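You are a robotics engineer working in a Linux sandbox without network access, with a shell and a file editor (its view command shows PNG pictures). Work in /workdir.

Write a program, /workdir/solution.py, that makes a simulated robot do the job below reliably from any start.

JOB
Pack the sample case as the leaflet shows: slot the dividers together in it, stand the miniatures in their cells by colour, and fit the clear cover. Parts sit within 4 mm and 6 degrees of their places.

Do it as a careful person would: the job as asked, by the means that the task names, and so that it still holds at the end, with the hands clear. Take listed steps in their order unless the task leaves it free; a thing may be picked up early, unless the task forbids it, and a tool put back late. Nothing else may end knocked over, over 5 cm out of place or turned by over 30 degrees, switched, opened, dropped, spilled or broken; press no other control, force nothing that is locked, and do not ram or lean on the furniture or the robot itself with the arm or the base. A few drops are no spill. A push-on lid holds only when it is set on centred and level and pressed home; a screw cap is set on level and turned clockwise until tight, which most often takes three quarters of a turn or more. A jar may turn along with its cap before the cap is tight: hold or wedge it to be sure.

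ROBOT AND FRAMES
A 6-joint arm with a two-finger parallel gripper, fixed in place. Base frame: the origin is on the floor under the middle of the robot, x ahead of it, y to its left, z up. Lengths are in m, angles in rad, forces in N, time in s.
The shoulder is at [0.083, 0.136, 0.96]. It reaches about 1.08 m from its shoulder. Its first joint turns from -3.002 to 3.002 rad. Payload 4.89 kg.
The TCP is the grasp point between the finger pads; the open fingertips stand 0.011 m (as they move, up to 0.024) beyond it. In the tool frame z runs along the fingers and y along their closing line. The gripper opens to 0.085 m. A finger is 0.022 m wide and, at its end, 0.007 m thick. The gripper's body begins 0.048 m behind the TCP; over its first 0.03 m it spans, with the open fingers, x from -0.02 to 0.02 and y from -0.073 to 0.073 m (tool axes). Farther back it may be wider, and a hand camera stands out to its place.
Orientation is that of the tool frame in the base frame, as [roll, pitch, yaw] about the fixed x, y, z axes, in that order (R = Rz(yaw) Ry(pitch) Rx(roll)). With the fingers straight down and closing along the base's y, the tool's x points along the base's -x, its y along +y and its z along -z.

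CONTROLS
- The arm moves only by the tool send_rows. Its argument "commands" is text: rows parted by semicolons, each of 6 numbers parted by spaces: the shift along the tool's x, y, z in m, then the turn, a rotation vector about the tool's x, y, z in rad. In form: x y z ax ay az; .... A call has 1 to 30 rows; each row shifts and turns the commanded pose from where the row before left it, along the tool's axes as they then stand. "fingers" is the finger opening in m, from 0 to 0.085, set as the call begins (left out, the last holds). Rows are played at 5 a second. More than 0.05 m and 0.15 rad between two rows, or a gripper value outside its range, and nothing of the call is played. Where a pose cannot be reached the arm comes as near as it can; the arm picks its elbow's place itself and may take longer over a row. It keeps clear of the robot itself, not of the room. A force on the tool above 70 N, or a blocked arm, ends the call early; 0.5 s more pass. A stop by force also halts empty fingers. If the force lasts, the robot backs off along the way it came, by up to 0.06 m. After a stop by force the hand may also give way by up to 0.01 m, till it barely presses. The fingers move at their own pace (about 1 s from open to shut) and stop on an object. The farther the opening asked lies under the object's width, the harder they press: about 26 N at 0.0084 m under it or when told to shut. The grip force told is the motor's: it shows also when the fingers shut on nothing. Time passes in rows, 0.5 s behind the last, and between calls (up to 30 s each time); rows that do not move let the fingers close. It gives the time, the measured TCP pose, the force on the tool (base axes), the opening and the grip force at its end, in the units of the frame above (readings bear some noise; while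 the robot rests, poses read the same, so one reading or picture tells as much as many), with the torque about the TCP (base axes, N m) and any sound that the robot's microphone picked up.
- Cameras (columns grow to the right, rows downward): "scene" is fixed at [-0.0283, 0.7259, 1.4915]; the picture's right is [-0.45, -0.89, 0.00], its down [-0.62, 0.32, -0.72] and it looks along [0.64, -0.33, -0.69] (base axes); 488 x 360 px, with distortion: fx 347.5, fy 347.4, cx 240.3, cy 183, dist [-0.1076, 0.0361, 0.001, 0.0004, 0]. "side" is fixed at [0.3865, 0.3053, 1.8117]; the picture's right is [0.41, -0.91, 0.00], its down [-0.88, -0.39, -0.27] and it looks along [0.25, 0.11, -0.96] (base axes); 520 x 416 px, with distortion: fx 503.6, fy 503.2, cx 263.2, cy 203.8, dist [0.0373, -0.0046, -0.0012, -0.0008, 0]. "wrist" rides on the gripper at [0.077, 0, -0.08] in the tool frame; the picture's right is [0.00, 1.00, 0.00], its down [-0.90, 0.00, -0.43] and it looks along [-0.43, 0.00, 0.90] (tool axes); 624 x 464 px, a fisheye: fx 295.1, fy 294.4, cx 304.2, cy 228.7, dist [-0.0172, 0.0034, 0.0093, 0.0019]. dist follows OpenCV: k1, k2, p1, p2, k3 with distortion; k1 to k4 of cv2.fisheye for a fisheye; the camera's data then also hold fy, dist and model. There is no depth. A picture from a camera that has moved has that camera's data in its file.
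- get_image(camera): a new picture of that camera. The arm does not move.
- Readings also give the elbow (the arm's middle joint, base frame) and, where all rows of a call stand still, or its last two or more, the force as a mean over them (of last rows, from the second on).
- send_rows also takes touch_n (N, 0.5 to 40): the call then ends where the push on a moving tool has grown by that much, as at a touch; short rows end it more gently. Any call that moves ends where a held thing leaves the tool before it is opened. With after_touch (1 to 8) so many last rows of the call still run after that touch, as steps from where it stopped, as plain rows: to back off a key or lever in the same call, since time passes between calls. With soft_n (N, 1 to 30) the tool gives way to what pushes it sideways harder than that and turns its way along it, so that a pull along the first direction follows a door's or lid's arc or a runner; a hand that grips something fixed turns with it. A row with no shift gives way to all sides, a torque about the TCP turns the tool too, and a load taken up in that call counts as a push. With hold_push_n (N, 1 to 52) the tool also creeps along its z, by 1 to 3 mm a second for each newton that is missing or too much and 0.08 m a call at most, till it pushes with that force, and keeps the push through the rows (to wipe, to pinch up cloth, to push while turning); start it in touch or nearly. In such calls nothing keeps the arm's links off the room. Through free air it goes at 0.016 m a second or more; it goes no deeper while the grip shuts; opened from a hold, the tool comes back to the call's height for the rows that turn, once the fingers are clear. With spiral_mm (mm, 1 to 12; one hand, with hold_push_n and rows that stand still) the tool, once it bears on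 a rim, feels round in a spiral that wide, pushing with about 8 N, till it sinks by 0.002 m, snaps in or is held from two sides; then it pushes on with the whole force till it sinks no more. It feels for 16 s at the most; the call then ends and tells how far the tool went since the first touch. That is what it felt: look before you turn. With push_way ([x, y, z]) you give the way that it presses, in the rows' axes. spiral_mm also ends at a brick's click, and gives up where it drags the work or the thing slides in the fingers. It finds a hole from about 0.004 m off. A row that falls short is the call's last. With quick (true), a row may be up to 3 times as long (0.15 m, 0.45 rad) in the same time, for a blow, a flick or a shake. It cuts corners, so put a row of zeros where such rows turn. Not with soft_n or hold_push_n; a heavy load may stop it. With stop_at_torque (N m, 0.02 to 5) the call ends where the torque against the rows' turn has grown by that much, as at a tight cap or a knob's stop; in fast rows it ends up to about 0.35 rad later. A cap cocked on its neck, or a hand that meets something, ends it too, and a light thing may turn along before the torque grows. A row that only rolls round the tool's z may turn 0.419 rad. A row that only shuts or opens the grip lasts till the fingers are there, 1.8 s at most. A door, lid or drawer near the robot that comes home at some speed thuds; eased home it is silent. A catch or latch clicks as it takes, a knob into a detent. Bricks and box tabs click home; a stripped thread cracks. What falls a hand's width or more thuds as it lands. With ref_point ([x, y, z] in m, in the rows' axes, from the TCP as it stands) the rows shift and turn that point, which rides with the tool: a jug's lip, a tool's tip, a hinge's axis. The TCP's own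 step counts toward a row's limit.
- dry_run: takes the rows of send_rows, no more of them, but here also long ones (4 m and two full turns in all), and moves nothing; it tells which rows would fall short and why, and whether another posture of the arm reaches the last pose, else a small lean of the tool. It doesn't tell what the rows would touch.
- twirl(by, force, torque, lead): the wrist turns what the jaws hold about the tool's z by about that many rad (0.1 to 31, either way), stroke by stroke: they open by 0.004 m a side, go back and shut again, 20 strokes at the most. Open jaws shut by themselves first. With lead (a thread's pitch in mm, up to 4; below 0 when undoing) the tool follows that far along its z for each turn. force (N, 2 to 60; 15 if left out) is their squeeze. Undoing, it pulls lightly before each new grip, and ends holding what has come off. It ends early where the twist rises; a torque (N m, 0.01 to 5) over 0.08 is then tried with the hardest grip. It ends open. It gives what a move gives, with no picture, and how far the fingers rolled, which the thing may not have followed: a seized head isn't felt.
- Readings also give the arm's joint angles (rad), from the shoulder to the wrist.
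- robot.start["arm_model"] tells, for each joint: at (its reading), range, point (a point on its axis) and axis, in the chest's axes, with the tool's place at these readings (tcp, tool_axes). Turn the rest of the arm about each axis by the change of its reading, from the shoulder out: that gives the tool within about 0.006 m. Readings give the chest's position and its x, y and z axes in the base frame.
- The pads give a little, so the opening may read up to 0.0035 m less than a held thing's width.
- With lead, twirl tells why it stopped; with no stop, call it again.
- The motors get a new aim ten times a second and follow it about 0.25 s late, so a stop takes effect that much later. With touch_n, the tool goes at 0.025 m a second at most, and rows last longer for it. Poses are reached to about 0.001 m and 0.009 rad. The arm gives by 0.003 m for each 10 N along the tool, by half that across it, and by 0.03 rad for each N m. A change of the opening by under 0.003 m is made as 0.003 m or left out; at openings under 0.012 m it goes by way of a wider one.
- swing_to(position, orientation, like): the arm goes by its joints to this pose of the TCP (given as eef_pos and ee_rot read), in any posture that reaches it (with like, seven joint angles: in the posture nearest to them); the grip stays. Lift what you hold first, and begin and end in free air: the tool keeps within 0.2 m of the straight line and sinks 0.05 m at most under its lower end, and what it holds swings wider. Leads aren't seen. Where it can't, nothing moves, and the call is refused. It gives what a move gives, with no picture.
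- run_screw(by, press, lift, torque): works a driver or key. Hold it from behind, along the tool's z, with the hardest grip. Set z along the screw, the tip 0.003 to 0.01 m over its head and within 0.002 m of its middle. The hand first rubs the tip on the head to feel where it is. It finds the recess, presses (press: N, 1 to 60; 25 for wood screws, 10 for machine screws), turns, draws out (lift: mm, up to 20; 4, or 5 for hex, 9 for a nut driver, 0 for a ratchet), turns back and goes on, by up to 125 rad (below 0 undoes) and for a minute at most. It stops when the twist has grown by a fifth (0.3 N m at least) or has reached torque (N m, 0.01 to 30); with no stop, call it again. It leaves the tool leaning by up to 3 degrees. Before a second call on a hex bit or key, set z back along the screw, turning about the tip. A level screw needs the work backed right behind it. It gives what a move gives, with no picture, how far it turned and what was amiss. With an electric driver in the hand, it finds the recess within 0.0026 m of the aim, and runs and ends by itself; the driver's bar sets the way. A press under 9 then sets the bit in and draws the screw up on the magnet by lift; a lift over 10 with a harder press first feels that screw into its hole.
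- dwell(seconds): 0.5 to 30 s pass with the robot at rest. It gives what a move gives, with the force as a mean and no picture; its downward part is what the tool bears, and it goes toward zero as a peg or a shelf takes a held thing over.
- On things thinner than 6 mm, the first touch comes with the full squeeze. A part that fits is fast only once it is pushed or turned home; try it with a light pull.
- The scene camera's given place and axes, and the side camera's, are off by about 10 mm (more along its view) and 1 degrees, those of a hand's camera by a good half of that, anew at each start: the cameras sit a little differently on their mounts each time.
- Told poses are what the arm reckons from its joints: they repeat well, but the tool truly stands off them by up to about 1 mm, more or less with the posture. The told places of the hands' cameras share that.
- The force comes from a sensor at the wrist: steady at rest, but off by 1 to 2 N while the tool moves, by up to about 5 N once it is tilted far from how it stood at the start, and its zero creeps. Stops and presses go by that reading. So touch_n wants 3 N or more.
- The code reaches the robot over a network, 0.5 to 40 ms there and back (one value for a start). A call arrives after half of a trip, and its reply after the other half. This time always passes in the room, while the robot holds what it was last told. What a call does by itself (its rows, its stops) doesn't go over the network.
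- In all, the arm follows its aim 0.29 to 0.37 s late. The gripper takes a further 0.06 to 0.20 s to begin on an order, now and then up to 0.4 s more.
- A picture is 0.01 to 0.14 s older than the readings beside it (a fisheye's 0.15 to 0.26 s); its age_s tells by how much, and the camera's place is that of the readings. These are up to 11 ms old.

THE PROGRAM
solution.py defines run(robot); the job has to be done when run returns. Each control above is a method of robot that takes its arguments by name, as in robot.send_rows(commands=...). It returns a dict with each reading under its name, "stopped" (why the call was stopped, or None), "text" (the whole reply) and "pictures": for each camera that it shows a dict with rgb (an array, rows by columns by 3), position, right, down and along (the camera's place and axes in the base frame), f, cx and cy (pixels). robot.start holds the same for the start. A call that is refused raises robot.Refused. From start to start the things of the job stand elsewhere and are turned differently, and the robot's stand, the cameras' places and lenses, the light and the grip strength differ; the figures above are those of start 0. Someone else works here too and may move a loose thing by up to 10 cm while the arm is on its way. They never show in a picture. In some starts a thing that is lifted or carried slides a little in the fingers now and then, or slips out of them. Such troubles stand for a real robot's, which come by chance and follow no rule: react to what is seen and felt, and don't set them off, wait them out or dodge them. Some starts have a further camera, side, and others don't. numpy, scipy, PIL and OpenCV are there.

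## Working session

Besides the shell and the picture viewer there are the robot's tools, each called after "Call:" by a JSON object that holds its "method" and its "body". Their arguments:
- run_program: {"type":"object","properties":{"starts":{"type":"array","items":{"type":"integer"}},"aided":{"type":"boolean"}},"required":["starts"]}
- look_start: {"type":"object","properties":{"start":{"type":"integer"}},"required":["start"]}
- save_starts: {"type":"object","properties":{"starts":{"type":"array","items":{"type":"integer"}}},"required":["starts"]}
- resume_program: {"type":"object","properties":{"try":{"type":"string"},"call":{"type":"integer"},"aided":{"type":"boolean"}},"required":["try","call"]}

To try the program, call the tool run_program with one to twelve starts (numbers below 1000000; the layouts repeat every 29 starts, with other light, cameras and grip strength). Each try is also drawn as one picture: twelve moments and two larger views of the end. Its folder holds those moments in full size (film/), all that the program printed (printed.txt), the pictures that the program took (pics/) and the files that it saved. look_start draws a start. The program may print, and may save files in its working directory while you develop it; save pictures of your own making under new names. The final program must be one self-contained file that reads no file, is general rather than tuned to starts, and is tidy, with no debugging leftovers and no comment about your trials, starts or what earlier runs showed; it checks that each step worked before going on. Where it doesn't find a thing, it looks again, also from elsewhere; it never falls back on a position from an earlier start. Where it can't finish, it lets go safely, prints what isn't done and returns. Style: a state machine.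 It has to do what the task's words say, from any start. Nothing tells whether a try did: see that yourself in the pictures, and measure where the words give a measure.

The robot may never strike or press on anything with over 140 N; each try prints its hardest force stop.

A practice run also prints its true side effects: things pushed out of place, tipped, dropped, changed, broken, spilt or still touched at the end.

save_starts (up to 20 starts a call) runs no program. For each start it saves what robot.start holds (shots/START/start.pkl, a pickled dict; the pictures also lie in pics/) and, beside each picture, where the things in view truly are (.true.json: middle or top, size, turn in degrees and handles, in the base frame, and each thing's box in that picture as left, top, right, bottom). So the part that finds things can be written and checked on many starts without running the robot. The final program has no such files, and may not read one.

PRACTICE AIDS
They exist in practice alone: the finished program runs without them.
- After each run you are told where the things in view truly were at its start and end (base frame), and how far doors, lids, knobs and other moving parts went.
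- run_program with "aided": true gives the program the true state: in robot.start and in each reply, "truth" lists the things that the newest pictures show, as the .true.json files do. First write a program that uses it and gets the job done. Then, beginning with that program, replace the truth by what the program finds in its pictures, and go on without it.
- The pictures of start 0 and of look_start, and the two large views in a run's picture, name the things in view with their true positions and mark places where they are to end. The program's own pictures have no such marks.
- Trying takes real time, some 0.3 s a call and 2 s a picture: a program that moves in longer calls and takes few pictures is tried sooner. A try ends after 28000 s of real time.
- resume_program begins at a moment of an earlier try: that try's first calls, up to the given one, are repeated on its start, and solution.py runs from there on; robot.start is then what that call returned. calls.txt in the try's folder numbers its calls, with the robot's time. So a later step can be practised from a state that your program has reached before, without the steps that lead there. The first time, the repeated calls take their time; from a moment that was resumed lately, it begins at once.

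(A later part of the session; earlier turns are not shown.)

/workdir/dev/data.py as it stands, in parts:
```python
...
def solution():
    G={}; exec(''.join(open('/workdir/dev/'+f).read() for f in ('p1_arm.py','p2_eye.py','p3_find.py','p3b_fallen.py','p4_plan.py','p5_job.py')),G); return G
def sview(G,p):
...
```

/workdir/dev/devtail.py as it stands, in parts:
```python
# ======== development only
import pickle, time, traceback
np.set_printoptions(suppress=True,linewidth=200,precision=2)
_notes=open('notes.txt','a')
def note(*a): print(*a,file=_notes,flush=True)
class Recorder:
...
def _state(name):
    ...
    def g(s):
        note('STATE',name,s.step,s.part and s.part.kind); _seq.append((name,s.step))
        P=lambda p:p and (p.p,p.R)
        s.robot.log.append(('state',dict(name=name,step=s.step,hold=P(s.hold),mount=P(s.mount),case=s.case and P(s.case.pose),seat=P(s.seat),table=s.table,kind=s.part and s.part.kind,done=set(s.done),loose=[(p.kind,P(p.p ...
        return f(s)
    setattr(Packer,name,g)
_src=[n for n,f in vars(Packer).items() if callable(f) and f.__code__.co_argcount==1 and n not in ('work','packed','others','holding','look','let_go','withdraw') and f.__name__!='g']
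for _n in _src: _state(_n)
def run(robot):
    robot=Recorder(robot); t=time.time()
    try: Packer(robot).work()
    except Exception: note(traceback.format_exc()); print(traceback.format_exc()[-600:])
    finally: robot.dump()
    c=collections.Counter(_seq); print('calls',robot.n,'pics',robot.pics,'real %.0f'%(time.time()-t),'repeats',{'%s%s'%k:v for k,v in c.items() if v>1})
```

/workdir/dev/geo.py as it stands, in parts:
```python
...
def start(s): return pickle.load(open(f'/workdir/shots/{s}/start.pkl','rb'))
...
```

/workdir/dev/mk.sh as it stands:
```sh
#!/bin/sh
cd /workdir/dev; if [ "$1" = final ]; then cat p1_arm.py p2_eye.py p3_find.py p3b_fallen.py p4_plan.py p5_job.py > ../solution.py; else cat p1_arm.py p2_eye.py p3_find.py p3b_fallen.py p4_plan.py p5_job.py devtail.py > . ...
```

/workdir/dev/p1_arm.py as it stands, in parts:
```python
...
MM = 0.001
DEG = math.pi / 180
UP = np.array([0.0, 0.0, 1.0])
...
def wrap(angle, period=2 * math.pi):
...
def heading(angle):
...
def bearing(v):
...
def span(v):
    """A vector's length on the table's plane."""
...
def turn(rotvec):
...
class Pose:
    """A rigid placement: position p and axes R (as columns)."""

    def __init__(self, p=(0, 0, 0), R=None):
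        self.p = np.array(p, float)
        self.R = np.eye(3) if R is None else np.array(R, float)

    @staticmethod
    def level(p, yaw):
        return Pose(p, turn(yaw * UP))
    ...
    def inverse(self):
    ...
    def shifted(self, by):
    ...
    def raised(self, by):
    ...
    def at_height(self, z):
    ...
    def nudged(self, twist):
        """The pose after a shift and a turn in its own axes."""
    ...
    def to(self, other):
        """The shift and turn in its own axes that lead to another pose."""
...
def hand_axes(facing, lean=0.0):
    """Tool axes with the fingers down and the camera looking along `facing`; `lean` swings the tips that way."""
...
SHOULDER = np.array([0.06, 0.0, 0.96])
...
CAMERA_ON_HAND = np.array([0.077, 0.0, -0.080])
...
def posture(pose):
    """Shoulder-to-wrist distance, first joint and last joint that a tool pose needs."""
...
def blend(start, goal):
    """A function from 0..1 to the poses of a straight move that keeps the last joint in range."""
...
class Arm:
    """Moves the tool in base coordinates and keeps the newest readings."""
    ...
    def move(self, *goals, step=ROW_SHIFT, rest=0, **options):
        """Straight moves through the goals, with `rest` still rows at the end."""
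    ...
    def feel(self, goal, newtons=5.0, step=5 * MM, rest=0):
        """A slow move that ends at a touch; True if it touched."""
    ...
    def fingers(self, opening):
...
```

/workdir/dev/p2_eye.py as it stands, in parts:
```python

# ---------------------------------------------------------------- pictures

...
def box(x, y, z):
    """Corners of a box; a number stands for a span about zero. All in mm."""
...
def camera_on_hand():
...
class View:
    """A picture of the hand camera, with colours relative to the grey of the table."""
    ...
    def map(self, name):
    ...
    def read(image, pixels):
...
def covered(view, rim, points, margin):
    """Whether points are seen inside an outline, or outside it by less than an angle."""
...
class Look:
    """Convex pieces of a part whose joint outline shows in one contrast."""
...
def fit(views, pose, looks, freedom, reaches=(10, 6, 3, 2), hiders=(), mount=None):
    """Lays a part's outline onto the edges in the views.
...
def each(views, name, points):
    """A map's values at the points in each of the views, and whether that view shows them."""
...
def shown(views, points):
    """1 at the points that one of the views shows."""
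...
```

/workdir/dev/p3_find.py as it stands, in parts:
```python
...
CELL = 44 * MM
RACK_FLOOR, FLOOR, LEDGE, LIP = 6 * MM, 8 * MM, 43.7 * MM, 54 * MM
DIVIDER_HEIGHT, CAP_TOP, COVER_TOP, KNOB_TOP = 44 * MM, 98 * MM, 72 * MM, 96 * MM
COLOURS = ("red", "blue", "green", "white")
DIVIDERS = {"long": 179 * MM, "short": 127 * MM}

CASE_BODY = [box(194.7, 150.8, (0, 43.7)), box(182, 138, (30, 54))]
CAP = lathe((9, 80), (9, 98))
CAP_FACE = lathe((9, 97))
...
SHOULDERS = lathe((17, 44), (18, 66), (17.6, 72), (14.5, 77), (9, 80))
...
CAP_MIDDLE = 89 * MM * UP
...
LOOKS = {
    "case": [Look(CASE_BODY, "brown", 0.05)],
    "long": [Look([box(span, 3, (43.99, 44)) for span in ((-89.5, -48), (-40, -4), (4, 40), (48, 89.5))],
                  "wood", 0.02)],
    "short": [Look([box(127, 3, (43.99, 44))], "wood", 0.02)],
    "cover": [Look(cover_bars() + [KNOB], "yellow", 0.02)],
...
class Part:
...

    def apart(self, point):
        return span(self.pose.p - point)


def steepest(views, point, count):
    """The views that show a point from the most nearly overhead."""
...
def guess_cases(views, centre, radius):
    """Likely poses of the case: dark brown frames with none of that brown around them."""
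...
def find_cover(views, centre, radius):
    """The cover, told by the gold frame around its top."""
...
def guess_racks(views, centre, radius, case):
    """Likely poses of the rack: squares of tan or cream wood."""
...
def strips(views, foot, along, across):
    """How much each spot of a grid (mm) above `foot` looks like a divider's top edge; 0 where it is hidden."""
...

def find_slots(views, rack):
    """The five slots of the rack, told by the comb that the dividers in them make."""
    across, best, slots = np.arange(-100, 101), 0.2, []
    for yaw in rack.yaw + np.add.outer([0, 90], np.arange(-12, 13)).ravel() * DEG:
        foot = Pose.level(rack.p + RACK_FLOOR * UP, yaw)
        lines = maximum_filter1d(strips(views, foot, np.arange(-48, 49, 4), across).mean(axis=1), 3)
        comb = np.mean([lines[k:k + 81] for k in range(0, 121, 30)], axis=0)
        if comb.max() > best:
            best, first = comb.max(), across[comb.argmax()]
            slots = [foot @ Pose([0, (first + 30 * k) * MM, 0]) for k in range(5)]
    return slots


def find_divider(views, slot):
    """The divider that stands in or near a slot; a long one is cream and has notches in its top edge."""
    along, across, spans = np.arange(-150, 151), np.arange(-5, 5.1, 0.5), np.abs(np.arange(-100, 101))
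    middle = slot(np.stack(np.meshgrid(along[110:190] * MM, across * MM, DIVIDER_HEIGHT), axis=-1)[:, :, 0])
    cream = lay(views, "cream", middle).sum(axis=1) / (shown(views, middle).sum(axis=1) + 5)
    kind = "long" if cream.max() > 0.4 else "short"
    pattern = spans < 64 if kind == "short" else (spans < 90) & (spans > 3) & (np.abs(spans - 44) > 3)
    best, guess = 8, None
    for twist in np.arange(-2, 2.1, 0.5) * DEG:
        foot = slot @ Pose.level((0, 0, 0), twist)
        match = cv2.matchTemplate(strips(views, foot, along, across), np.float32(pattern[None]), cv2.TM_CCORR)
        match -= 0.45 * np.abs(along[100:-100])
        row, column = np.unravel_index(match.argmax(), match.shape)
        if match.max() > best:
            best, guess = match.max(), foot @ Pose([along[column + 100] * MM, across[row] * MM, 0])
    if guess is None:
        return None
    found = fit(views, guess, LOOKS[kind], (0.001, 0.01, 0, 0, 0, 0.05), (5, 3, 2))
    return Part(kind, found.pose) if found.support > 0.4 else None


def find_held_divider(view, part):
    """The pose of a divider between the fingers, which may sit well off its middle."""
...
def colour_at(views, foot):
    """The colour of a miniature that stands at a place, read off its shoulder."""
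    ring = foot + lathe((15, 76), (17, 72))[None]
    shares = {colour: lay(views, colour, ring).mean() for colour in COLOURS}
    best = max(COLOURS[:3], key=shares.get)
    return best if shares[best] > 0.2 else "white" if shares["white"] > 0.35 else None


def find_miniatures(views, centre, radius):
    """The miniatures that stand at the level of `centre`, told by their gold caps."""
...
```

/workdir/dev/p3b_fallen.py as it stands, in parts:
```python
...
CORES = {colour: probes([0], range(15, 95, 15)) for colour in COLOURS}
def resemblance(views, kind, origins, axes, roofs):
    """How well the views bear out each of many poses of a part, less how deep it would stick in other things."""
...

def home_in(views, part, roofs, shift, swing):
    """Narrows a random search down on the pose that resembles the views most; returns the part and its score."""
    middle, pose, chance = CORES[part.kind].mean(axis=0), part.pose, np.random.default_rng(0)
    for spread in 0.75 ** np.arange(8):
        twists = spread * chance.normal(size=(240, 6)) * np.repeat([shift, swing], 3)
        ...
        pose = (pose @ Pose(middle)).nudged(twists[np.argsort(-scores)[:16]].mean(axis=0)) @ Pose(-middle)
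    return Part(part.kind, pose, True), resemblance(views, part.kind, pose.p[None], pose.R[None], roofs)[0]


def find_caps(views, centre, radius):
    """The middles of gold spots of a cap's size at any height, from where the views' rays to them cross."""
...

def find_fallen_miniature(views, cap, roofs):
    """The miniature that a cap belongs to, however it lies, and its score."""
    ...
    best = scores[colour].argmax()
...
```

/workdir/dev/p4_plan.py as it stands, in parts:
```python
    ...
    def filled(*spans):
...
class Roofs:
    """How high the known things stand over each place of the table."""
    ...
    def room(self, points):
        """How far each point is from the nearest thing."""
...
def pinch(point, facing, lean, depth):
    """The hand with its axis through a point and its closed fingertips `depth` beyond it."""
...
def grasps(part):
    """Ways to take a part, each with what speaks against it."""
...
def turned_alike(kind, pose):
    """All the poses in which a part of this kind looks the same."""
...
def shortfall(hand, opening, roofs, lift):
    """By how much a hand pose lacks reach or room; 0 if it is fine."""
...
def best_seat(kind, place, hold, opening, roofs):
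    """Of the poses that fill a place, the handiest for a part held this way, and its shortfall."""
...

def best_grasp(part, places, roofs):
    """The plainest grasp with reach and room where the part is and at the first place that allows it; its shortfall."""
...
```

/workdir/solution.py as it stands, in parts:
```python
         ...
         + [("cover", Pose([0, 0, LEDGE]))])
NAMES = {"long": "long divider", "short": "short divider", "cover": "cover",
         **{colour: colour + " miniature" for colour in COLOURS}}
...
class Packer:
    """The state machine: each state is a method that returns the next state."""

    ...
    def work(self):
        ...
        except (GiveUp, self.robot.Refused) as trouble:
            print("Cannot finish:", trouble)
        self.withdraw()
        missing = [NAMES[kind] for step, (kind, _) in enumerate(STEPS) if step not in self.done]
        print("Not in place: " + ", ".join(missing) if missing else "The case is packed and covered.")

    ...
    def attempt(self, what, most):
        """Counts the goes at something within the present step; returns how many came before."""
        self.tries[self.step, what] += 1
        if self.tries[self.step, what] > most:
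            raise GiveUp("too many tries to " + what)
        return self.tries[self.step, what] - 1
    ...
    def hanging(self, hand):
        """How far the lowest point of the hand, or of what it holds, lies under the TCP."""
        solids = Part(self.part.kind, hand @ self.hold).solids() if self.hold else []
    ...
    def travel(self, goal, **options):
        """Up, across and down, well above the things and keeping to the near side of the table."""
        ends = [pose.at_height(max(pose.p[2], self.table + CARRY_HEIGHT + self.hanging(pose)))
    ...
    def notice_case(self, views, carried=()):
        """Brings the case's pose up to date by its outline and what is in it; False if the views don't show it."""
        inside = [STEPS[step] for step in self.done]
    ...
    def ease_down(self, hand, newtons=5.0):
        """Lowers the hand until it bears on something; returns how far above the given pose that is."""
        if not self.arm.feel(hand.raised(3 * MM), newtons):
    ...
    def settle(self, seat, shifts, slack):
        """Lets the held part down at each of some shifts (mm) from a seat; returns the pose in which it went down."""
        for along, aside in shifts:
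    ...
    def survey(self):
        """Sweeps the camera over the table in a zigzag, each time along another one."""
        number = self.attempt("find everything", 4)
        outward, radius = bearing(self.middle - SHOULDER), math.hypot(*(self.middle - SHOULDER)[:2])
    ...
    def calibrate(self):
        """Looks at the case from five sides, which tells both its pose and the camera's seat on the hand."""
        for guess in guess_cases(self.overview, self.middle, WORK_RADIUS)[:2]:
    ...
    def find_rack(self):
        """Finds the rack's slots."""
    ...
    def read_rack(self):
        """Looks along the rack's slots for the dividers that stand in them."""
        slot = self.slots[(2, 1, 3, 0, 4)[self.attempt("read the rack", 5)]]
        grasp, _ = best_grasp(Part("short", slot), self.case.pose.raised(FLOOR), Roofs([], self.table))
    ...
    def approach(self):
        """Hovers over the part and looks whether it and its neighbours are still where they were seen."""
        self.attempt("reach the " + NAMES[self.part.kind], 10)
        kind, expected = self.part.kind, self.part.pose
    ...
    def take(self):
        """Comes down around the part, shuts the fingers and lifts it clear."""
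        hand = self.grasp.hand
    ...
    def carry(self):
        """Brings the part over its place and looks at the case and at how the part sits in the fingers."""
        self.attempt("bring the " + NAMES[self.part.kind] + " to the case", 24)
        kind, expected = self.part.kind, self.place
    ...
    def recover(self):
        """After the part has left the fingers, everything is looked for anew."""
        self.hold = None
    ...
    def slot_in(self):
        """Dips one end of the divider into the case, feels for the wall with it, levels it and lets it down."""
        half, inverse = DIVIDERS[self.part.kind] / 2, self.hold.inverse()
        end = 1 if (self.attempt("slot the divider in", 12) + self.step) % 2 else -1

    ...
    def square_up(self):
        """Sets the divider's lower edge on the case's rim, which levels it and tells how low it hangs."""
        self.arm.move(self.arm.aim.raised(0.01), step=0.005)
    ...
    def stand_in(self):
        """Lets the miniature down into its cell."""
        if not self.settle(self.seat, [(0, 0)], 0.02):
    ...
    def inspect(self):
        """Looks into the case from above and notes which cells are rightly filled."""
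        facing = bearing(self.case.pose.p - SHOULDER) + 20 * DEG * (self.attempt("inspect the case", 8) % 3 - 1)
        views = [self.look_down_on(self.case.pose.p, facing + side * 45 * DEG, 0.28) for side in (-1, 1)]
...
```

```bash
cd /workdir/dev; python3 - <<'EOF'
s=open('p4_plan.py').read()
a=s.index('def best_grasp')
s=s[:a]+'''def best_grasp(part, places, roofs, misses=0):
    """The plainest grasp that has reach and room at the part and at one of the places, and its shortfall.

    The more grasps have missed before, the more the choice is varied.
    """
    chance = np.random.default_rng(misses)
    options = [grasp for _, grasp in sorted(grasps(part), key=lambda option: option[0] + misses * chance.random())]
    lacks, best = {}, None
    for place, (index, grasp) in itertools.product(places, enumerate(options)):
        if index not in lacks:
            lacks[index] = shortfall(grasp.hand, grasp.opening, roofs, 0.04)
        if best is None or lacks[index] < best[1]:
            lack = lacks[index] + best_seat(part.kind, place, grasp.hold, grasp.opening, roofs)[1]
            if best is None or lack < best[1]:
                best = grasp, lack
        if best[1] == 0:
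            break
    return best
'''
open('p4_plan.py','w').write(s)
s=open('p3_find.py').read()
a=s.index('def find_slots'); b=s.index('def find_divider')
s=s[:a]+'''def find_rack(views, guess):
    """The rack, told by the comb that the dividers in its five slots make."""
    across, best, rack = np.arange(-100, 101), 0.2, None
    for yaw in guess.yaw + np.add.outer([0, 90], np.arange(-12, 13)).ravel() * DEG:
        foot = Pose.level(guess.p, yaw)
        lines = maximum_filter1d(strips(views, foot.raised(RACK_FLOOR), np.arange(-48, 49, 4), across).mean(axis=1), 3)
        comb = np.mean([lines[k:k + 81] for k in range(0, 121, 30)], axis=0)
        if comb.max() > best:
            best, rack = comb.max(), Part("rack", foot @ Pose([0, across[comb.argmax() + 60] * MM, 0]))
    return rack


'''+s[b:]
s=s.replace('''DIVIDERS = {"long": 179 * MM, "short": 127 * MM}
''','''DIVIDERS = {"long": 179 * MM, "short": 127 * MM}
SLOTS = [Pose([0, k * 30 * MM, RACK_FLOOR]) for k in range(-2, 3)]
''')
open('p3_find.py','w').write(s)
s=open('p3b_fallen.py').read()
s=s.replace('''def find_fallen_miniature''','''def is_new(earlier, spot):
    """Whether earlier views show that there was nothing golden at a spot."""
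    gold, clear = each(earlier, "gold", spot + np.vstack([box(12, 12, 12), box(5, 5, 5)])[None])
    return bool(((gold.max(axis=(1, 2)) < 0.4) & (clear.min(axis=(1, 2)) == 1)).any())


def find_fallen_miniature''')
open('p3b_fallen.py','w').write(s)
EOF
cat > p5_job.py <<'EOF'


# ---------------------------------------------------------------- the job

# The leaflet's steps in their order: what goes in, and where in the case.
STEPS = ([("long", Pose([0, row * CELL, FLOOR])) for row in (-0.5, 0.5)]
         + [("short", Pose.level([column * CELL, 0, FLOOR], math.pi / 2)) for column in (0, -1, 1)]
         + [(colour, Pose([(column - 1.5) * CELL, row * CELL, FLOOR]))
            for column, colour in enumerate(COLOURS) for row in (-1, 0, 1)]
         + [("cover", Pose([0, 0, LEDGE]))])
NAMES = {"long": "long divider", "short": "short divider", "cover": "cover",
         **{colour: colour + " miniature" for colour in COLOURS}}

CASE_INSIDE = np.array([173, 128.5]) * MM
ON_ITS_SIDE = Pose([49 * MM, 0, 15 * MM], turn([0, -87.4 * DEG, 0]))
TABLE_HEIGHT = 0.74
WORK_RADIUS = 0.6
CARRY_HEIGHT = 0.125
HOVER = 0.055


class GiveUp(Exception):
    pass


class Packer:
    """The state machine: each state is a method that returns the next state."""

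    def __init__(self, robot):
        self.robot, self.arm = robot, Arm(robot)
        scene = robot.start["pictures"]["scene"]
        eye, along = np.array(scene["position"]), np.array(scene["along"])
        self.middle = eye + along * (TABLE_HEIGHT - eye[2]) / along[2]
        self.mount = self.case = self.rack = None
        self.overview, self.first_overview = [], []
        self.loose, self.done = [], set()
        self.first_places, self.empty_grips = [], []
        self.step = self.part = self.grasp = self.hold = self.seat = None
        self.squared = False
        self.tries = collections.Counter()

    def work(self):
        state = self.survey
        try:
            while state:
                state = state()
        except (GiveUp, self.robot.Refused) as trouble:
            print("Cannot finish:", trouble)
        self.withdraw()
        missing = [NAMES[kind] for kind in self.to_do()]
        print("Not in place: " + ", ".join(missing) if missing else "The case is packed and covered.")

    # ------------------------------------------------------------ what is known

    @property
    def table(self):
        return self.middle[2]

    @property
    def place(self):
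        return self.case.pose @ STEPS[self.step][1]

    def to_do(self):
        return [kind for step, (kind, _) in enumerate(STEPS) if step not in self.done]

    def packed(self):
        return [Part(STEPS[step][0], self.case.pose @ STEPS[step][1]) for step in self.done]

    def things(self):
        return [part for part in [self.case, self.rack] + self.packed() + self.loose if part]

    def roofs(self):
        return Roofs([part for part in self.things() if part is not self.part], self.table)

    def in_case(self, point, margin=0.0):
        return bool((np.abs(self.case.pose.inverse()(point)[:2]) < CASE_INSIDE / 2 + margin).all())

    def attempt(self, what, most):
        """Counts the goes at something within the present step; returns how many came before."""
        self.tries[self.step, what] += 1
        if self.tries[self.step, what] > most:
            raise GiveUp("too many tries to " + what)
        return self.tries[self.step, what] - 1

    def holding(self):
        return self.arm.width > 1.5 * MM and -5 * MM < self.arm.width - self.grasp.thickness < 4 * MM

    def resting_places(self):
        """Free places to set the present part down: in the rack, or on the table between where things stood."""
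        if self.part.kind in DIVIDERS:
            racked = [part for part in self.loose if part.kind in DIVIDERS and part is not self.part]
            return sorted((self.rack.pose @ slot for slot in SLOTS),
                          key=lambda slot: sum(part.apart(slot.p) < 0.02 for part in racked))[:5 - len(racked)]
        spots = np.array([(a + b) / 2 for a, b in itertools.combinations_with_replacement(self.first_places, 2)])
        radii = np.linalg.norm((spots - SHOULDER)[:, :2], axis=1)
        merit = np.minimum(self.roofs().room(spots), 0.15) - 0.2 * np.abs(radii - 0.63)
        merit[radii > span(self.first_places[0] - SHOULDER) + 0.03] -= 1
        places = []
        for _ in range(3):
            spot = spots[merit.argmax()]
            merit[np.linalg.norm(spots - spot, axis=1) < 0.05] -= 0.04
            places.append(Pose.level(spot, bearing(spot - SHOULDER)))
        return places + [place @ ON_ITS_SIDE for place in places if self.part.kind in COLOURS]

    # ------------------------------------------------------------ moving

    def hanging(self, hand):
        """How far the lowest point of the hand, or of what it holds, lies under the TCP."""
        solids = Part(self.part.kind, hand @ self.hold).solids() if self.hold else []
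        return max([0.03] + [hand.p[2] - solid[:, 2].min() for solid in solids])

    def travel(self, goal, **options):
        """Up, across and down, well above the things and keeping to the near side of the table."""
        tops = [solid[:, 2].max() + 0.018 for part in self.things() for solid in part.solids()]
        between, _ = blend(self.arm.aim, goal)
        clear = max(tops + [self.table + CARRY_HEIGHT]) + max(self.hanging(between(k / 4)) for k in range(5))
        ends = [pose.at_height(max(pose.p[2], clear)) for pose in (self.arm.aim, goal)]
        radii = [span(pose.p - SHOULDER) for pose in ends]
        far = ends[int(radii[1] > radii[0])]
        corner = far.shifted(-heading(bearing(far.p - SHOULDER)) * max(0.0, abs(radii[1] - radii[0]) - 0.1))
        return self.arm.move(ends[0], corner, ends[1], goal, rest=2, **options)

    def ease_down(self, hand, newtons=5.0):
        """Lowers the hand until it bears on something; returns how far above the given pose that is."""
        if not self.arm.feel(hand.raised(3 * MM), newtons):
            self.arm.feel(hand.raised(-4 * MM), newtons, step=1.5 * MM)
        return self.arm.pose.p[2] - hand.p[2]

    def settle(self, seat, shifts, slack):
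        """Lets the held part down at each of some shifts (mm) from a seat; returns the pose in which it went down."""
        for along, aside in shifts:
            pose = seat @ Pose([along * MM, aside * MM, 0])
            hand = pose @ self.hold.inverse()
            self.arm.move(hand.at_height(self.arm.aim.p[2]))
            if not self.holding():
                break
            if self.ease_down(hand, 6.0) < slack and self.holding():
                return pose
            self.arm.move(self.arm.aim.raised(2.5 * MM))
        return None

    def put_down(self, places):
        """Lowers the held part onto the first of the places that suits the hand; returns its pose if it got there."""
        roofs, racked = self.roofs(), self.part.kind in DIVIDERS
        seat, _ = min((best_seat(self.part.kind, place, self.hold, self.grasp.opening, roofs) for place in places),
                      key=lambda option: option[1])
        if not self.travel(seat.raised(0.045) @ self.hold.inverse()):
            return None
        return self.settle(seat, *(([(0, aside) for aside in (0, 1, -1, 2, -2)], 0.012) if racked else ([(0, 0)], 0.025)))

    def let_go(self):
        self.arm.fingers(self.grasp.opening)
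        self.hold = None
        self.arm.move(self.arm.aim.raised(HOVER), step=0.028, rest=2)

    def press(self, top, facing, newtons):
        """Presses on a point with shut fingers; returns by how much it stands too high."""
        hand = min((pinch(top, facing + flip, 0.0, 0.0) for flip in (0, math.pi)),
                   key=lambda pose: abs(posture(pose)[2]))
        self.arm.move(hand.at_height(self.arm.aim.p[2] + 0.02), hand.raised(0.03), fingers=0.0)
        high = self.ease_down(hand, newtons)
        self.arm.move(hand.raised(HOVER))
        return high

    def withdraw(self):
        if self.hold and self.holding():
            self.put_down(self.resting_places())
            self.let_go()
        outward = bearing(self.middle - SHOULDER)
        self.travel(Pose(SHOULDER + 0.45 * heading(outward) + 0.12 * UP, hand_axes(outward)))

    # ------------------------------------------------------------ looking

    def look(self):
        picture = self.robot.get_image(camera="wrist")["pictures"]["wrist"]
        return View(picture, self.arm.pose, self.arm.width, self.mount)

    def look_from(self, point, back, height, facing, lean):
        """A view from `back` short of a point and `height` over the table."""
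        eye, axes = Pose(point - back * heading(facing)).at_height(self.table + height).p, hand_axes(facing, lean * DEG)
        self.travel(Pose(eye - axes @ CAMERA_ON_HAND, axes), fingers=0.085)
        return self.look()

    def look_around(self, point, number):
        """Three views of a place from different sides, and other ones for each number."""
        facing = bearing(point - SHOULDER) + (0, 25, -25)[number % 3] * DEG
        return [self.look_from(point, 0.085, 0.29 + 0.02 * (number % 2), facing + side * 80 * DEG, 0)
                for side in (-1, 0, 1)]

    def renew(self, kinds, parts):
        self.loose = [part for part in self.loose if part.kind not in kinds] + [part for part in parts if part]

    def notice_miniatures(self, views, centre, radius):
        """Brings the list of standing miniatures up to date for what the views show around a place."""
        def loose(part):
            return (all(part.apart(other.pose.p) > 0.02 for other in self.packed() if other.kind in COLOURS)
                    and all(part.apart(other.pose.p) > 0.07 for other in self.loose if other.kind == "cover")
                    and sum(part.apart(point) < 0.015 for point in self.empty_grips) < 2)

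        def unseen(part):
            return (all(part.apart(other.pose.p) > 0.03 for other in seen)
                    and (part.apart(centre) > radius - 0.01 or shown(views, part.pose(CAP)).min() < 1))

        seen = []
        for inside in (False, True):
            level = Pose(centre).at_height(self.table + inside * FLOOR).p
            seen += [part for part in find_miniatures(views, level, radius)
                     if self.in_case(part.pose.p, 0.01) == inside and loose(part)]
        self.renew(COLOURS, seen + [part for part in self.loose if part.kind in COLOURS and (part.astray or unseen(part))])

    def notice_fallen(self, views, centre, radius):
        """Brings the list of miniatures that lie or lean up to date for what the views show around a place."""
        def doubtful(part):
            return (part.kind in COLOURS and span(part.pose(CAP_MIDDLE) - centre) < radius
                    and (part.astray or self.in_case(part.pose.p, 0.03)))

        self.loose = [part for part in self.loose if not doubtful(part)]
        roofs = Roofs(self.things(), self.table)
        for cap in find_caps(views, Pose(centre).at_height(self.table).p, radius):
            if roofs.over(cap) > 5 * MM and is_new(self.first_overview, cap):
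                part, score = find_fallen_miniature(steepest(views, cap, 4), cap, roofs)
                foot = Pose(part.pose(CAP_MIDDLE)).at_height(self.table + FLOOR * self.in_case(cap))
                if score > 0.3:
                    self.loose.append(Part(part.kind, foot) if np.linalg.norm(foot.p - part.pose.p) < 0.017 else part)

    def notice_case(self, views, carried=()):
        """Brings the case's pose up to date by its outline and what is in it; False if the views don't show it."""
        inside = [STEPS[step] for step in self.done]
        caps = [spot(CAP_FACE) for kind, spot in inside if kind in COLOURS]
        edges = [spot(box(DIVIDERS[kind] / MM - 8, 3, (43.99, 44))) for kind, spot in inside if kind in DIVIDERS]
        full = len(caps) == 12
        looks = [Look(caps, "yellow", 0.03)] if full else LOOKS["case"] + [Look(edges, "pale")] * bool(edges)
        around = list(carried) + [solid for part in self.loose if part.kind in COLOURS for solid in part.solids()]

        def fitted(pose, reaches):
            within = [(pose @ spot)(piece) for kind, spot in inside if kind in COLOURS for piece in (SHOULDERS, CAP)]
            return fit(views, pose, looks, (0.01, 0.01, 0, 0, 0, 0.05), reaches, around + within * (not full))

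        def merit(found):
            moved = self.case.apart(found.pose.p) > 2 * MM
            return found.support * (found.spread[:2].max() < MM) - 0.03 * moved + 0.17 * full

        options = [fitted(self.case.pose, reaches) for reaches in ((4, 3, 2), (10, 6, 3, 2))]
        if max(map(merit, options)) < 0.7:
            for guess in guess_cases(views, self.case.pose.p, 0.15):
                guess = min(turned_alike("case", guess), key=lambda pose: abs(wrap(pose.yaw - self.case.pose.yaw)))
                options.append(fitted(fitted(guess, (14, 8, 4)).pose, (4, 3, 2)))
        best = max(options, key=merit)
        if merit(best) < 0.55:
            return False
        self.case = Part("case", best.pose)
        return True

    # ------------------------------------------------------------ states: finding the things

    def survey(self):
        """Sweeps the camera over the table in a zigzag, each time along another one."""
        number = self.attempt("find everything", 7)
        outward, radius = bearing(self.middle - SHOULDER), span(self.middle - SHOULDER)
        stations = [(0.0, 0.08, -12)] if number == 0 and not self.mount else [
            (0.2 * k + 0.05 * (number % 3), *((0.17, -12) if (k + number) % 2 else (0.03, -6))) for k in range(-3, 4)]
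        self.overview = [self.look_from(SHOULDER + radius * heading(outward + swing), back, 0.43, outward + swing, lean)
                         for swing, back, lean in stations]
        return self.take_stock if self.mount else self.calibrate

    def calibrate(self):
        """Looks at the case from five sides, which tells both its pose and the camera's seat on the hand."""
        for guess in guess_cases(self.overview, self.middle, WORK_RADIUS)[:2]:
            outward = bearing(guess.p - SHOULDER)
            ahead = outward + wrap(guess.yaw - outward, math.pi / 2)
            views = [self.look_from(guess.p, back, height, ahead + swing * DEG, lean)
                     for swing, lean, back, height in ((90, 0, 0.04, 0.235), (0, 0, 0.04, 0.235), (0, 30, 0.16, 0.2),
                                                       (0, -20, -0.04, 0.255), (-90, 0, 0.04, 0.235))]
            found = fit(views, guess, LOOKS["case"], (1, 1, 0.002, 0, 0, 1), (24, 14, 8, 4, 2, 2),
                        mount=camera_on_hand())
            if found.support > 0.7:
                self.mount, self.middle[2] = found.mount, found.pose.p[2]
                self.case = Part("case", min(turned_alike("case", found.pose),
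                                             key=lambda pose: pose.R[:, 0] @ heading(outward + math.pi / 2)))
                break
        return self.survey

    def take_stock(self):
        """Finds the case, the cover and the miniatures in the survey's views."""
        self.first_overview = self.first_overview or self.overview
        if not self.notice_case(steepest(self.overview, self.case.pose.p, 3)):
            return self.survey
        self.renew(("cover",) + COLOURS, [find_cover(self.overview, self.middle, WORK_RADIUS)])
        self.notice_miniatures(self.overview, self.middle, WORK_RADIUS)
        if self.step is None:
            self.first_places = [part.pose.p for part in self.things()]
        else:
            self.notice_fallen(self.overview, self.middle, WORK_RADIUS)
        if self.to_do()[0] in DIVIDERS:
            return self.read_rack if self.rack else self.seek_rack
        return self.inspect

    def seek_rack(self):
        """Looks closely at what may be the rack."""
        for guess in guess_racks(self.overview, self.middle, WORK_RADIUS, self.case.pose):
            self.rack = find_rack([self.look_from(guess.p, 0.03, 0.25, bearing(guess.p - SHOULDER), -8)], guess)
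            if self.rack:
                return self.read_rack
        return self.survey

    def read_rack(self):
        """Looks along the rack's slots for the dividers that stand in them."""
        slots = [self.rack.pose @ slot for slot in SLOTS]
        slot = slots[(2, 1, 3, 0, 4)[self.attempt("read the rack", 8) % 5]]
        grasp, _ = best_grasp(Part("short", slot), [self.case.pose.raised(FLOOR)], Roofs([], self.table))
        self.travel(grasp.hand.raised(0.1), fingers=0.085)
        views = [self.look()]
        found = [find_divider(views, slot) for slot in slots]
        if all(found):
            self.rack.pose = self.rack.pose.nudged(np.median([a.to(b.pose) for a, b in zip(slots, found)], axis=0))
        self.renew(DIVIDERS, found)
        return self.choose

    def inspect(self):
        """Looks into the case from above and notes which cells are rightly filled."""
        views = self.look_around(self.case.pose.p, self.attempt("inspect the case", 10))
        if not self.notice_case(views):
            return self.survey
        for part in find_miniatures(views, self.case.pose.raised(FLOOR).p, 0.1):
            for step, (kind, spot) in enumerate(STEPS):
                gap = part.apart(self.case.pose(spot.p))
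                if kind == part.kind and gap < 3.2 * MM:
                    self.done.add(step)
                elif kind in COLOURS and gap < 0.02:
                    self.done.discard(step)
        self.notice_miniatures(views, self.case.pose.p, 0.14)
        self.notice_fallen(views, self.case.pose.p, 0.14)
        return self.choose

    # ------------------------------------------------------------ states: fetching a part

    def choose(self):
        """Takes up the leaflet's next step with the nearest part that suits it, but first sees to what has fallen."""
        self.step = min(set(range(len(STEPS))) - self.done, default=None)
        if self.step is None:
            return None
        fallen = [part for part in self.loose if part.astray]
        suitable = fallen or [part for part in self.loose if part.kind == STEPS[self.step][0]]
        if not suitable:
            return self.survey
        self.part = min(suitable, key=lambda part: part.apart(self.place.p))
        return self.size_up if fallen else self.approach

    def approach(self):
        """Hovers over the part and looks whether it and its neighbours are still where they were seen."""
        number, misses = self.attempt("reach the " + NAMES[self.part.kind], 14), self.tries[self.step, "grip"]
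        kind, expected = self.part.kind, self.part.pose
        grasp, _ = best_grasp(self.part, [self.place], self.roofs(), misses)
        self.travel(grasp.hand.raised(HOVER + 0.012 * (number % 3)), fingers=grasp.opening)
        views = [self.look()]
        if kind not in COLOURS:
            self.loose.remove(self.part)
            self.renew([], [find_cover(views, expected.p, 0.12) if kind == "cover" else find_divider(views, expected)])
        self.notice_miniatures(views, expected.p, 0.14)
        there = [part for part in self.loose if part.kind == kind and part.apart(expected.p) < 0.01]
        if not there:
            return self.choose
        self.part = there[0]
        self.grasp, _ = best_grasp(self.part, [self.place], self.roofs(), misses)
        self.travel(self.grasp.hand.raised(HOVER)) if np.linalg.norm(self.arm.aim.to(self.grasp.hand)[3:]) > 0.3 else None
        return self.take

    def size_up(self):
        """Looks at a fallen part from three sides and plans to pick it up, or else a neighbour that is in the way."""
        middle = self.part.pose(CORES[self.part.kind].mean(axis=0))
        views = self.look_around(middle, self.attempt("pick up what has fallen", 16))
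        if self.in_case(middle, 0.05):
            self.notice_case(views)
        self.notice_miniatures(views, middle, 0.15)
        self.notice_fallen(views, middle, 0.15)
        near = sorted((part for part in self.loose if part.kind in COLOURS and part.apart(middle) < 0.14),
                      key=lambda part: (not part.astray, part.apart(middle)))
        if not near or not near[0].astray:
            return self.choose
        plans = []
        for self.part in near:
            plans.append((*best_grasp(self.part, self.resting_places(), self.roofs(), self.tries[self.step, "grip"]),
                          self.part))
            if plans[-1][1] < 2 * MM:
                break
        self.grasp, lack, self.part = min(plans, key=lambda plan: plan[1])
        if lack > 0.015:
            raise GiveUp("a fallen part is out of reach")
        self.part.astray = True
        self.travel(self.grasp.hand.raised(HOVER), fingers=self.grasp.opening)
        return self.take

    def take(self):
        """Comes down around the part, shuts the fingers and lifts it clear."""
        hand = self.grasp.hand
        self.arm.move(hand.raised(HOVER), hand.raised(0.04))
        down = not self.arm.feel(hand) or self.arm.pose.p[2] < hand.p[2] + 3 * MM
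        if down:
            self.arm.fingers(0.0)
        if not (down and self.holding()):
            if self.arm.width < 1.5 * MM:
                self.empty_grips.append(self.part.pose.p)
            self.let_go()
            self.attempt("grip", 10)
            return self.choose
        self.loose.remove(self.part)
        slip = (self.arm.pose.inverse() @ hand @ self.grasp.hold).p - self.grasp.hold.p
        self.hold, self.squared = self.grasp.hold.shifted(slip * [1, 0, 1]), False
        self.arm.move(self.arm.aim.raised(0.02), step=0.01)
        return self.set_aside if self.part.astray else self.carry

    def carry(self):
        """Brings the part over its place and looks at the case and at how the part sits in the fingers."""
        self.attempt("bring the " + NAMES[self.part.kind] + " to the case", 30)
        kind, expected = self.part.kind, self.place
        self.seat, _ = best_seat(kind, expected, self.hold, self.grasp.opening, self.roofs())
        height = LIP + (0.018 if self.squared else 0.045) if kind in DIVIDERS else CARRY_HEIGHT
        over = self.seat.at_height(self.table + height) @ self.hold.inverse()
        if kind in DIVIDERS:
            over = over.shifted(6 * MM * heading(bearing(-over.R[:, 0])))
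        arrived = self.holding() and self.travel(over)
        if not self.holding():
            return self.recover
        if not arrived:
            return self.carry
        view, carried = self.look(), Part(kind, self.arm.pose @ self.hold)
        if not self.notice_case([view], carried.hiders()):
            return self.seek_case
        if kind in DIVIDERS and self.squared:
            between_pads = self.grasp.hold.shifted((self.hold.p - self.grasp.hold.p) * [1, 0, 1])
            self.hold = self.arm.pose.inverse() @ find_held_divider(view, Part(kind, self.arm.pose @ between_pads))
        if kind == "cover":
            found = fit([view], carried.pose, LOOKS[kind], (0.005, 0.002, 0.005, 0.02, 0.05, 0.02), (12, 8, 4, 2, 2))
            self.hold = self.arm.pose.inverse() @ found.pose
        if span(self.place.p - expected.p) > 0.01 or carried.apart(self.arm.pose(self.hold.p)) > 4 * MM:
            return self.carry
        self.seat = self.place @ expected.inverse() @ self.seat
        if kind in DIVIDERS and not self.squared:
            return self.square_up
        if self.attempt("put the " + NAMES[kind] + " in", 15) % 5 == 4:
            return self.set_aside
        return self.slot_in if kind in DIVIDERS else self.fit_cover if kind == "cover" else self.stand_in

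    def seek_case(self):
        """Looks for the case from higher up, with the part still in the fingers."""
        self.arm.move(self.arm.aim.raised(0.1).shifted(0.04 * heading(bearing(-self.arm.aim.R[:, 0]))), rest=2)
        found = self.notice_case([self.look()], Part(self.part.kind, self.arm.pose @ self.hold).hiders())
        return self.carry if found and self.attempt("find the case", 12) % 3 < 2 else self.set_aside

    def set_aside(self):
        """Sets the part down on a free place, to be gripped afresh."""
        places = self.resting_places()
        first = self.tries[self.step, "find a free place"] % len(places)
        seat = self.holding() and self.put_down(places[first:] + places[:first])
        if not self.holding():
            return self.recover
        if not seat:
            self.attempt("find a free place", 8)
            return self.set_aside
        self.let_go()
        self.loose.append(Part(self.part.kind, seat, seat.R[2, 2] < 0.9))
        return self.choose if self.part.astray else self.survey

    def recover(self):
        """After the part has left the fingers, everything is looked for anew."""
        self.hold = None
        return self.survey

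    # ------------------------------------------------------------ states: putting it in

    def square_up(self):
        """Sets the divider's lower edge on the case's rim, which levels it and tells how low it hangs."""
        own = self.case.pose.inverse() @ self.seat
        wall = np.array([0, 66.6] if self.part.kind == "long" else [88.7, 0]) * MM
        hand = min((self.case.pose @ Pose([*(side * wall), LIP], own.R) @ self.hold.inverse() for side in (-1, 1)),
                   key=lambda pose: posture(pose)[0])
        above = hand.raised(0.025 if self.squared else 0.045)
        self.arm.move(self.arm.aim.at_height(above.p[2]), above, step=0.02)
        if not self.holding():
            return self.recover
        high = self.ease_down(hand, 8.0)
        self.arm.move(self.arm.aim.raised(0.02))
        if abs(high) > 2 * MM:
            self.hold = self.hold @ Pose(-max(high, -3 * MM) * UP)
        self.squared = True
        return self.carry

    def slot_in(self):
        """Dips one end of the divider into the case, feels for the wall with it, levels it and lets it down."""
        half, grip = DIVIDERS[self.part.kind] / 2, self.hold.inverse()
        end = 1 if (self.attempt("slot the divider in", 15) + self.step) % 2 else -1

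        def tipped(out, lead, trail):
            corner = Pose([end * (half + out * MM), 0, LIP - FLOOR + lead * MM],
                          turn([0, end * (trail - lead) * MM / (2 * half), 0]))
            return self.seat @ corner @ Pose([-end * half, 0, 0]) @ grip

        def push():
            return (self.arm.force - free) @ self.seat.R * [-end, 1, 1]

        def sinks(*where):
            for _ in range(3):
                stuck = self.arm.feel(tipped(*where), 7.0, 2.5 * MM, rest=3)
                if stuck or push()[2] < 1.6 or abs(push()[1]) < 0.6:
                    return not stuck and push()[2] < 1.6
                self.seat = self.seat @ Pose([0, math.copysign(MM, push()[1]), 0])
            return False

        self.arm.move(tipped(-4.5, 8, 22), rest=3)
        free = self.arm.force
        if not sinks(-4.5, -4, 10):
            return self.square_up
        enough = 1.0 + max(0.0, push()[0])
        wall = next((out for out in range(-2, 6)
                     if self.arm.feel(tipped(out, -4, 10), step=2.5 * MM, rest=3) or push()[0] > enough), None)
        if wall is None or self.arm.feel(tipped(wall + 0.5, -4, -3), 7.0, 1.5 * MM) or not sinks(wall, -5, -5):
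            return self.square_up
        shifts = ((-1, 0), (0, 0), (-2, 0), (1, 0), (-1, 1), (-1, -1))
        seat = self.settle(self.seat, [(end * (wall + along), aside) for along, aside in shifts], 0.012)
        if not seat:
            return self.square_up
        self.case.pose = self.case.pose.shifted(seat.p - self.place.p)
        self.let_go()
        return self.press_divider

    def press_divider(self):
        """Presses across the divider's top edge, which also tells whether it is right down."""
        top = self.place([CELL / 2 if self.part.kind == "long" else 0, 0, DIVIDER_HEIGHT])
        return self.judge(self.press(top, self.place.yaw + math.pi / 2, 8.0))

    def judge(self, high):
        """The state that follows when a part was found to stand this much too high in its place."""
        if abs(high) < 2.5 * MM:
            self.done.add(self.step)
        elif high < 0:
            return self.survey
        else:
            self.loose.append(Part(self.part.kind, self.place.raised(high)))
        return self.choose

    def stand_in(self):
        """Lets the miniature down into its cell."""
        if not self.settle(self.seat, [(0, 0)], 0.02):
            return self.carry
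        self.let_go()
        return self.check_miniature

    def check_miniature(self):
        """Looks whether the miniature stands in the middle of its cell."""
        views = [self.look()]
        self.notice_case(views, [self.place(SHOULDERS), self.place(CAP)])
        there = find_miniatures(views, self.place.p, 0.025)
        if there and there[0].kind == self.part.kind and there[0].apart(self.place.p) < 2.8 * MM:
            self.done.add(self.step)
            return self.choose
        return self.inspect

    def fit_cover(self):
        """Lets the cover down over the case's lip."""
        if not self.settle(self.seat, [(0, 0), (2, 2), (-2, -2), (2, -2), (-2, 2)], 0.006):
            return self.carry
        self.let_go()
        return self.press_cover

    def press_cover(self):
        """Presses the cover home by its knob, which also tells whether it is right down."""
        return self.judge(self.press(self.place(KNOB_TOP * UP), self.place.yaw, 20.0))


def run(robot):
    Packer(robot).work()
EOF
python3 - <<'EOF'
s=open('/workdir/dev/p3_find.py').read()
s=s.replace('''    def apart(self, point):''','''    def hiders(self):
        """The pieces that one can't see through."""
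        return [self.pose(piece) for piece in LOOKS["cover"][0].pieces] if self.kind == "cover" else self.solids()

    def apart(self, point):''')
open('/workdir/dev/p3_find.py','w').write(s)
EOF
```

```text
(no output)
```

```bash
cd /workdir/dev; cat > ed.py <<'EOF'
def sub(f,*pairs):
    s=open('/workdir/dev/'+f).read()
    for a,b in zip(pairs[::2],pairs[1::2]):
        assert s.count(a)==1,(s.count(a),a[:80]); s=s.replace(a,b)
    open('/workdir/dev/'+f,'w').write(s)
def between(f,a,b,new):
    s=open('/workdir/dev/'+f).read(); i=s.index(a); j=s.index(b,i+1) if b else len(s)
    open('/workdir/dev/'+f,'w').write(s[:i]+new+s[j:])
EOF
python3 - <<'EOF'
from ed import *
sub('p5_job.py',
'''        self.travel(self.grasp.hand.raised(HOVER)) if np.linalg.norm(self.arm.aim.to(self.grasp.hand)[3:]) > 0.3 else None
''','',
'''        self.travel(self.grasp.hand.raised(HOVER), fingers=self.grasp.opening)
        return self.take
''','''        return self.take
''',
'''        self.arm.move(hand.raised(HOVER), hand.raised(0.04))
''','''        self.travel(hand.raised(0.04), rest=0, fingers=self.grasp.opening)
''',
'''    def travel(self, goal, **options):''','''    def travel(self, goal, rest=2, **options):''',
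'''        between, _ = blend(self.arm.aim, goal)
        clear = max(tops + [self.table + CARRY_HEIGHT]) + max(self.hanging(between(k / 4)) for k in range(5))
''','''        between, angle = blend(self.arm.aim, goal)
        clear = max(tops + [self.table + CARRY_HEIGHT]) + max(self.hanging(between(k / 4)) for k in range(5))
        if span(goal.p - self.arm.aim.p) < 0.015 and angle < 0.3:
            clear = max(goal.p[2], self.arm.aim.p[2])
''',
'''        return self.arm.move(ends[0], corner, ends[1], goal, rest=2, **options)''','''        return self.arm.move(ends[0], corner, ends[1], goal, rest=rest, **options)''',
'''hand.raised(-4 * MM), newtons, step=1.5 * MM)''','''hand.raised(-(2.3 + newtons / 3) * MM), newtons, step=1.5 * MM)''',
'''[:5 - len(racked)]''','''[:max(1, 5 - len(racked))]''')
between('p5_job.py','    def notice_fallen','    def notice_case','''    def notice_fallen(self, views, centre, radius):
        """Brings the list of miniatures that lie or lean up to date for what the views show around a place."""
        self.loose = [part for part in self.loose if not (part.astray and span(part.pose(CAP_MIDDLE) - centre) < radius)]
        unsure = [part for part in self.loose if part.kind in COLOURS and self.in_case(part.pose.p, 0.03)]
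        roofs = Roofs([part for part in self.things() if part not in unsure], self.table)
        for cap in find_caps(views, Pose(centre).at_height(self.table).p, radius):
            if roofs.over(cap) < 5 * MM or not is_new(self.first_overview, cap):
                continue
            near, rivals = steepest(views, cap, 4), [part for part in unsure if part.apart(cap) < 0.025]
            part, score = find_fallen_miniature(near, cap, roofs)
            if score > max([0.3] + [rate(near, rival, roofs) + 0.15 for rival in rivals]):
                foot = Pose(part.pose(CAP_MIDDLE)).at_height(self.table + FLOOR * self.in_case(cap))
                self.loose = [other for other in self.loose if other not in rivals]
                self.loose.append(Part(part.kind, foot) if np.linalg.norm(foot.p - part.pose.p) < 0.017 else part)

''')
sub('p3b_fallen.py','''def home_in(''','''def rate(views, part, roofs):
    return resemblance(views, part.kind, part.pose.p[None], part.pose.R[None], roofs)[0]


def home_in(''',
'''    return Part(part.kind, pose, True), resemblance(views, part.kind, pose.p[None], pose.R[None], roofs)[0]''',
'''    part = Part(part.kind, pose, True)
    return part, rate(views, part, roofs)''')
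sub('devtail.py',"('work','packed','others','holding','look','let_go','withdraw')","('work','packed','things','roofs','to_do','resting_places','holding','look','let_go','withdraw')",
"loose=[(p.kind,P(p.pose)) for p in s.loose])","loose=[(p.kind,P(p.pose),p.astray) for p in s.loose],part=s.part and P(s.part.pose),rack=s.rack and P(s.rack.pose))",
'''        return f(s)
    setattr(Packer,name,g)
_src''','''        if name=='carry' and s.step in _drops and (s.squared==_drops[s.step][1]): _now.append(_drops.pop(s.step)[0])
        return f(s)
    setattr(Packer,name,g)
_drops={}; _now=[]
_play=Arm.play
def _injected(s,poses,**o):
    if not _now: return _play(s,poses,**o)
    k=max(1,min(len(poses)-3,int(_now.pop()*len(poses)))); note('  INJECT drop at row',k,'of',len(poses))
    _play(s,poses[:k]); _play(s,poses[k:k+3],fingers=0.05); _play(s,[s.aim],fingers=0.0); return False
Arm.play=_injected
_ff=find_fallen_miniature
def find_fallen_miniature(views,cap,roofs):
    p,sc=_ff(views,cap,roofs); note('    fallen',p.kind,'%.2f'%sc,'cap',np.round(cap*1e3),'mid',np.round(p.pose([0,0,.049])*1e3),'tilt %.0f'%np.degrees(np.arccos(p.pose.R[2,2]))); return p,sc
_bg=best_grasp
def best_grasp(part,places,roofs,misses=0):
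    g,l=_bg(part,places,roofs,misses)
    if l>0 or part.astray: note('    grasp lack %.1f'%(l*1e3),'thick %.0f'%(g.thickness*1e3),'tilt %.0f'%np.degrees(np.arccos(-g.hand.R[2,2])),'phi %.0f'%np.degrees(np.arccos(-g.hold.R[2,2])),'slant %.2f'%g.hand.R[2,1])
    return g,l
_src''',
'''    robot=Recorder(robot); t=time.time()
''','''    robot=Recorder(robot); t=time.time()
    rng=np.random.default_rng(int(abs(robot.start['pictures']['scene']['position'][0])*1e5)+SALT)
    for steps,n in INJECT:
        for k in rng.permutation(steps)[:n]: _drops[int(k)]=(rng.uniform(0.1,1.0),False)
    print('drops',{k:round(v[0],2) for k,v in sorted(_drops.items())})
''',
"import pickle, time, traceback\n","import pickle, time, traceback\nINJECT=[]; SALT=0\n")
EOF
cat > inj.sh <<'EOF'
#!/bin/sh
# usage: inj.sh 'INJECT expr' salt
sed -i "s/^INJECT=.*/INJECT=$1; SALT=${2:-0}/" /workdir/dev/devtail.py; /workdir/dev/mk.sh
EOF
chmod +x inj.sh; ./inj.sh '[(range(5,17),3)]'; python3 -m pyflakes ../solution.py 2>&1 | head
```

```text
1623 ../solution.py
python3.13: No module named pyflakes
```

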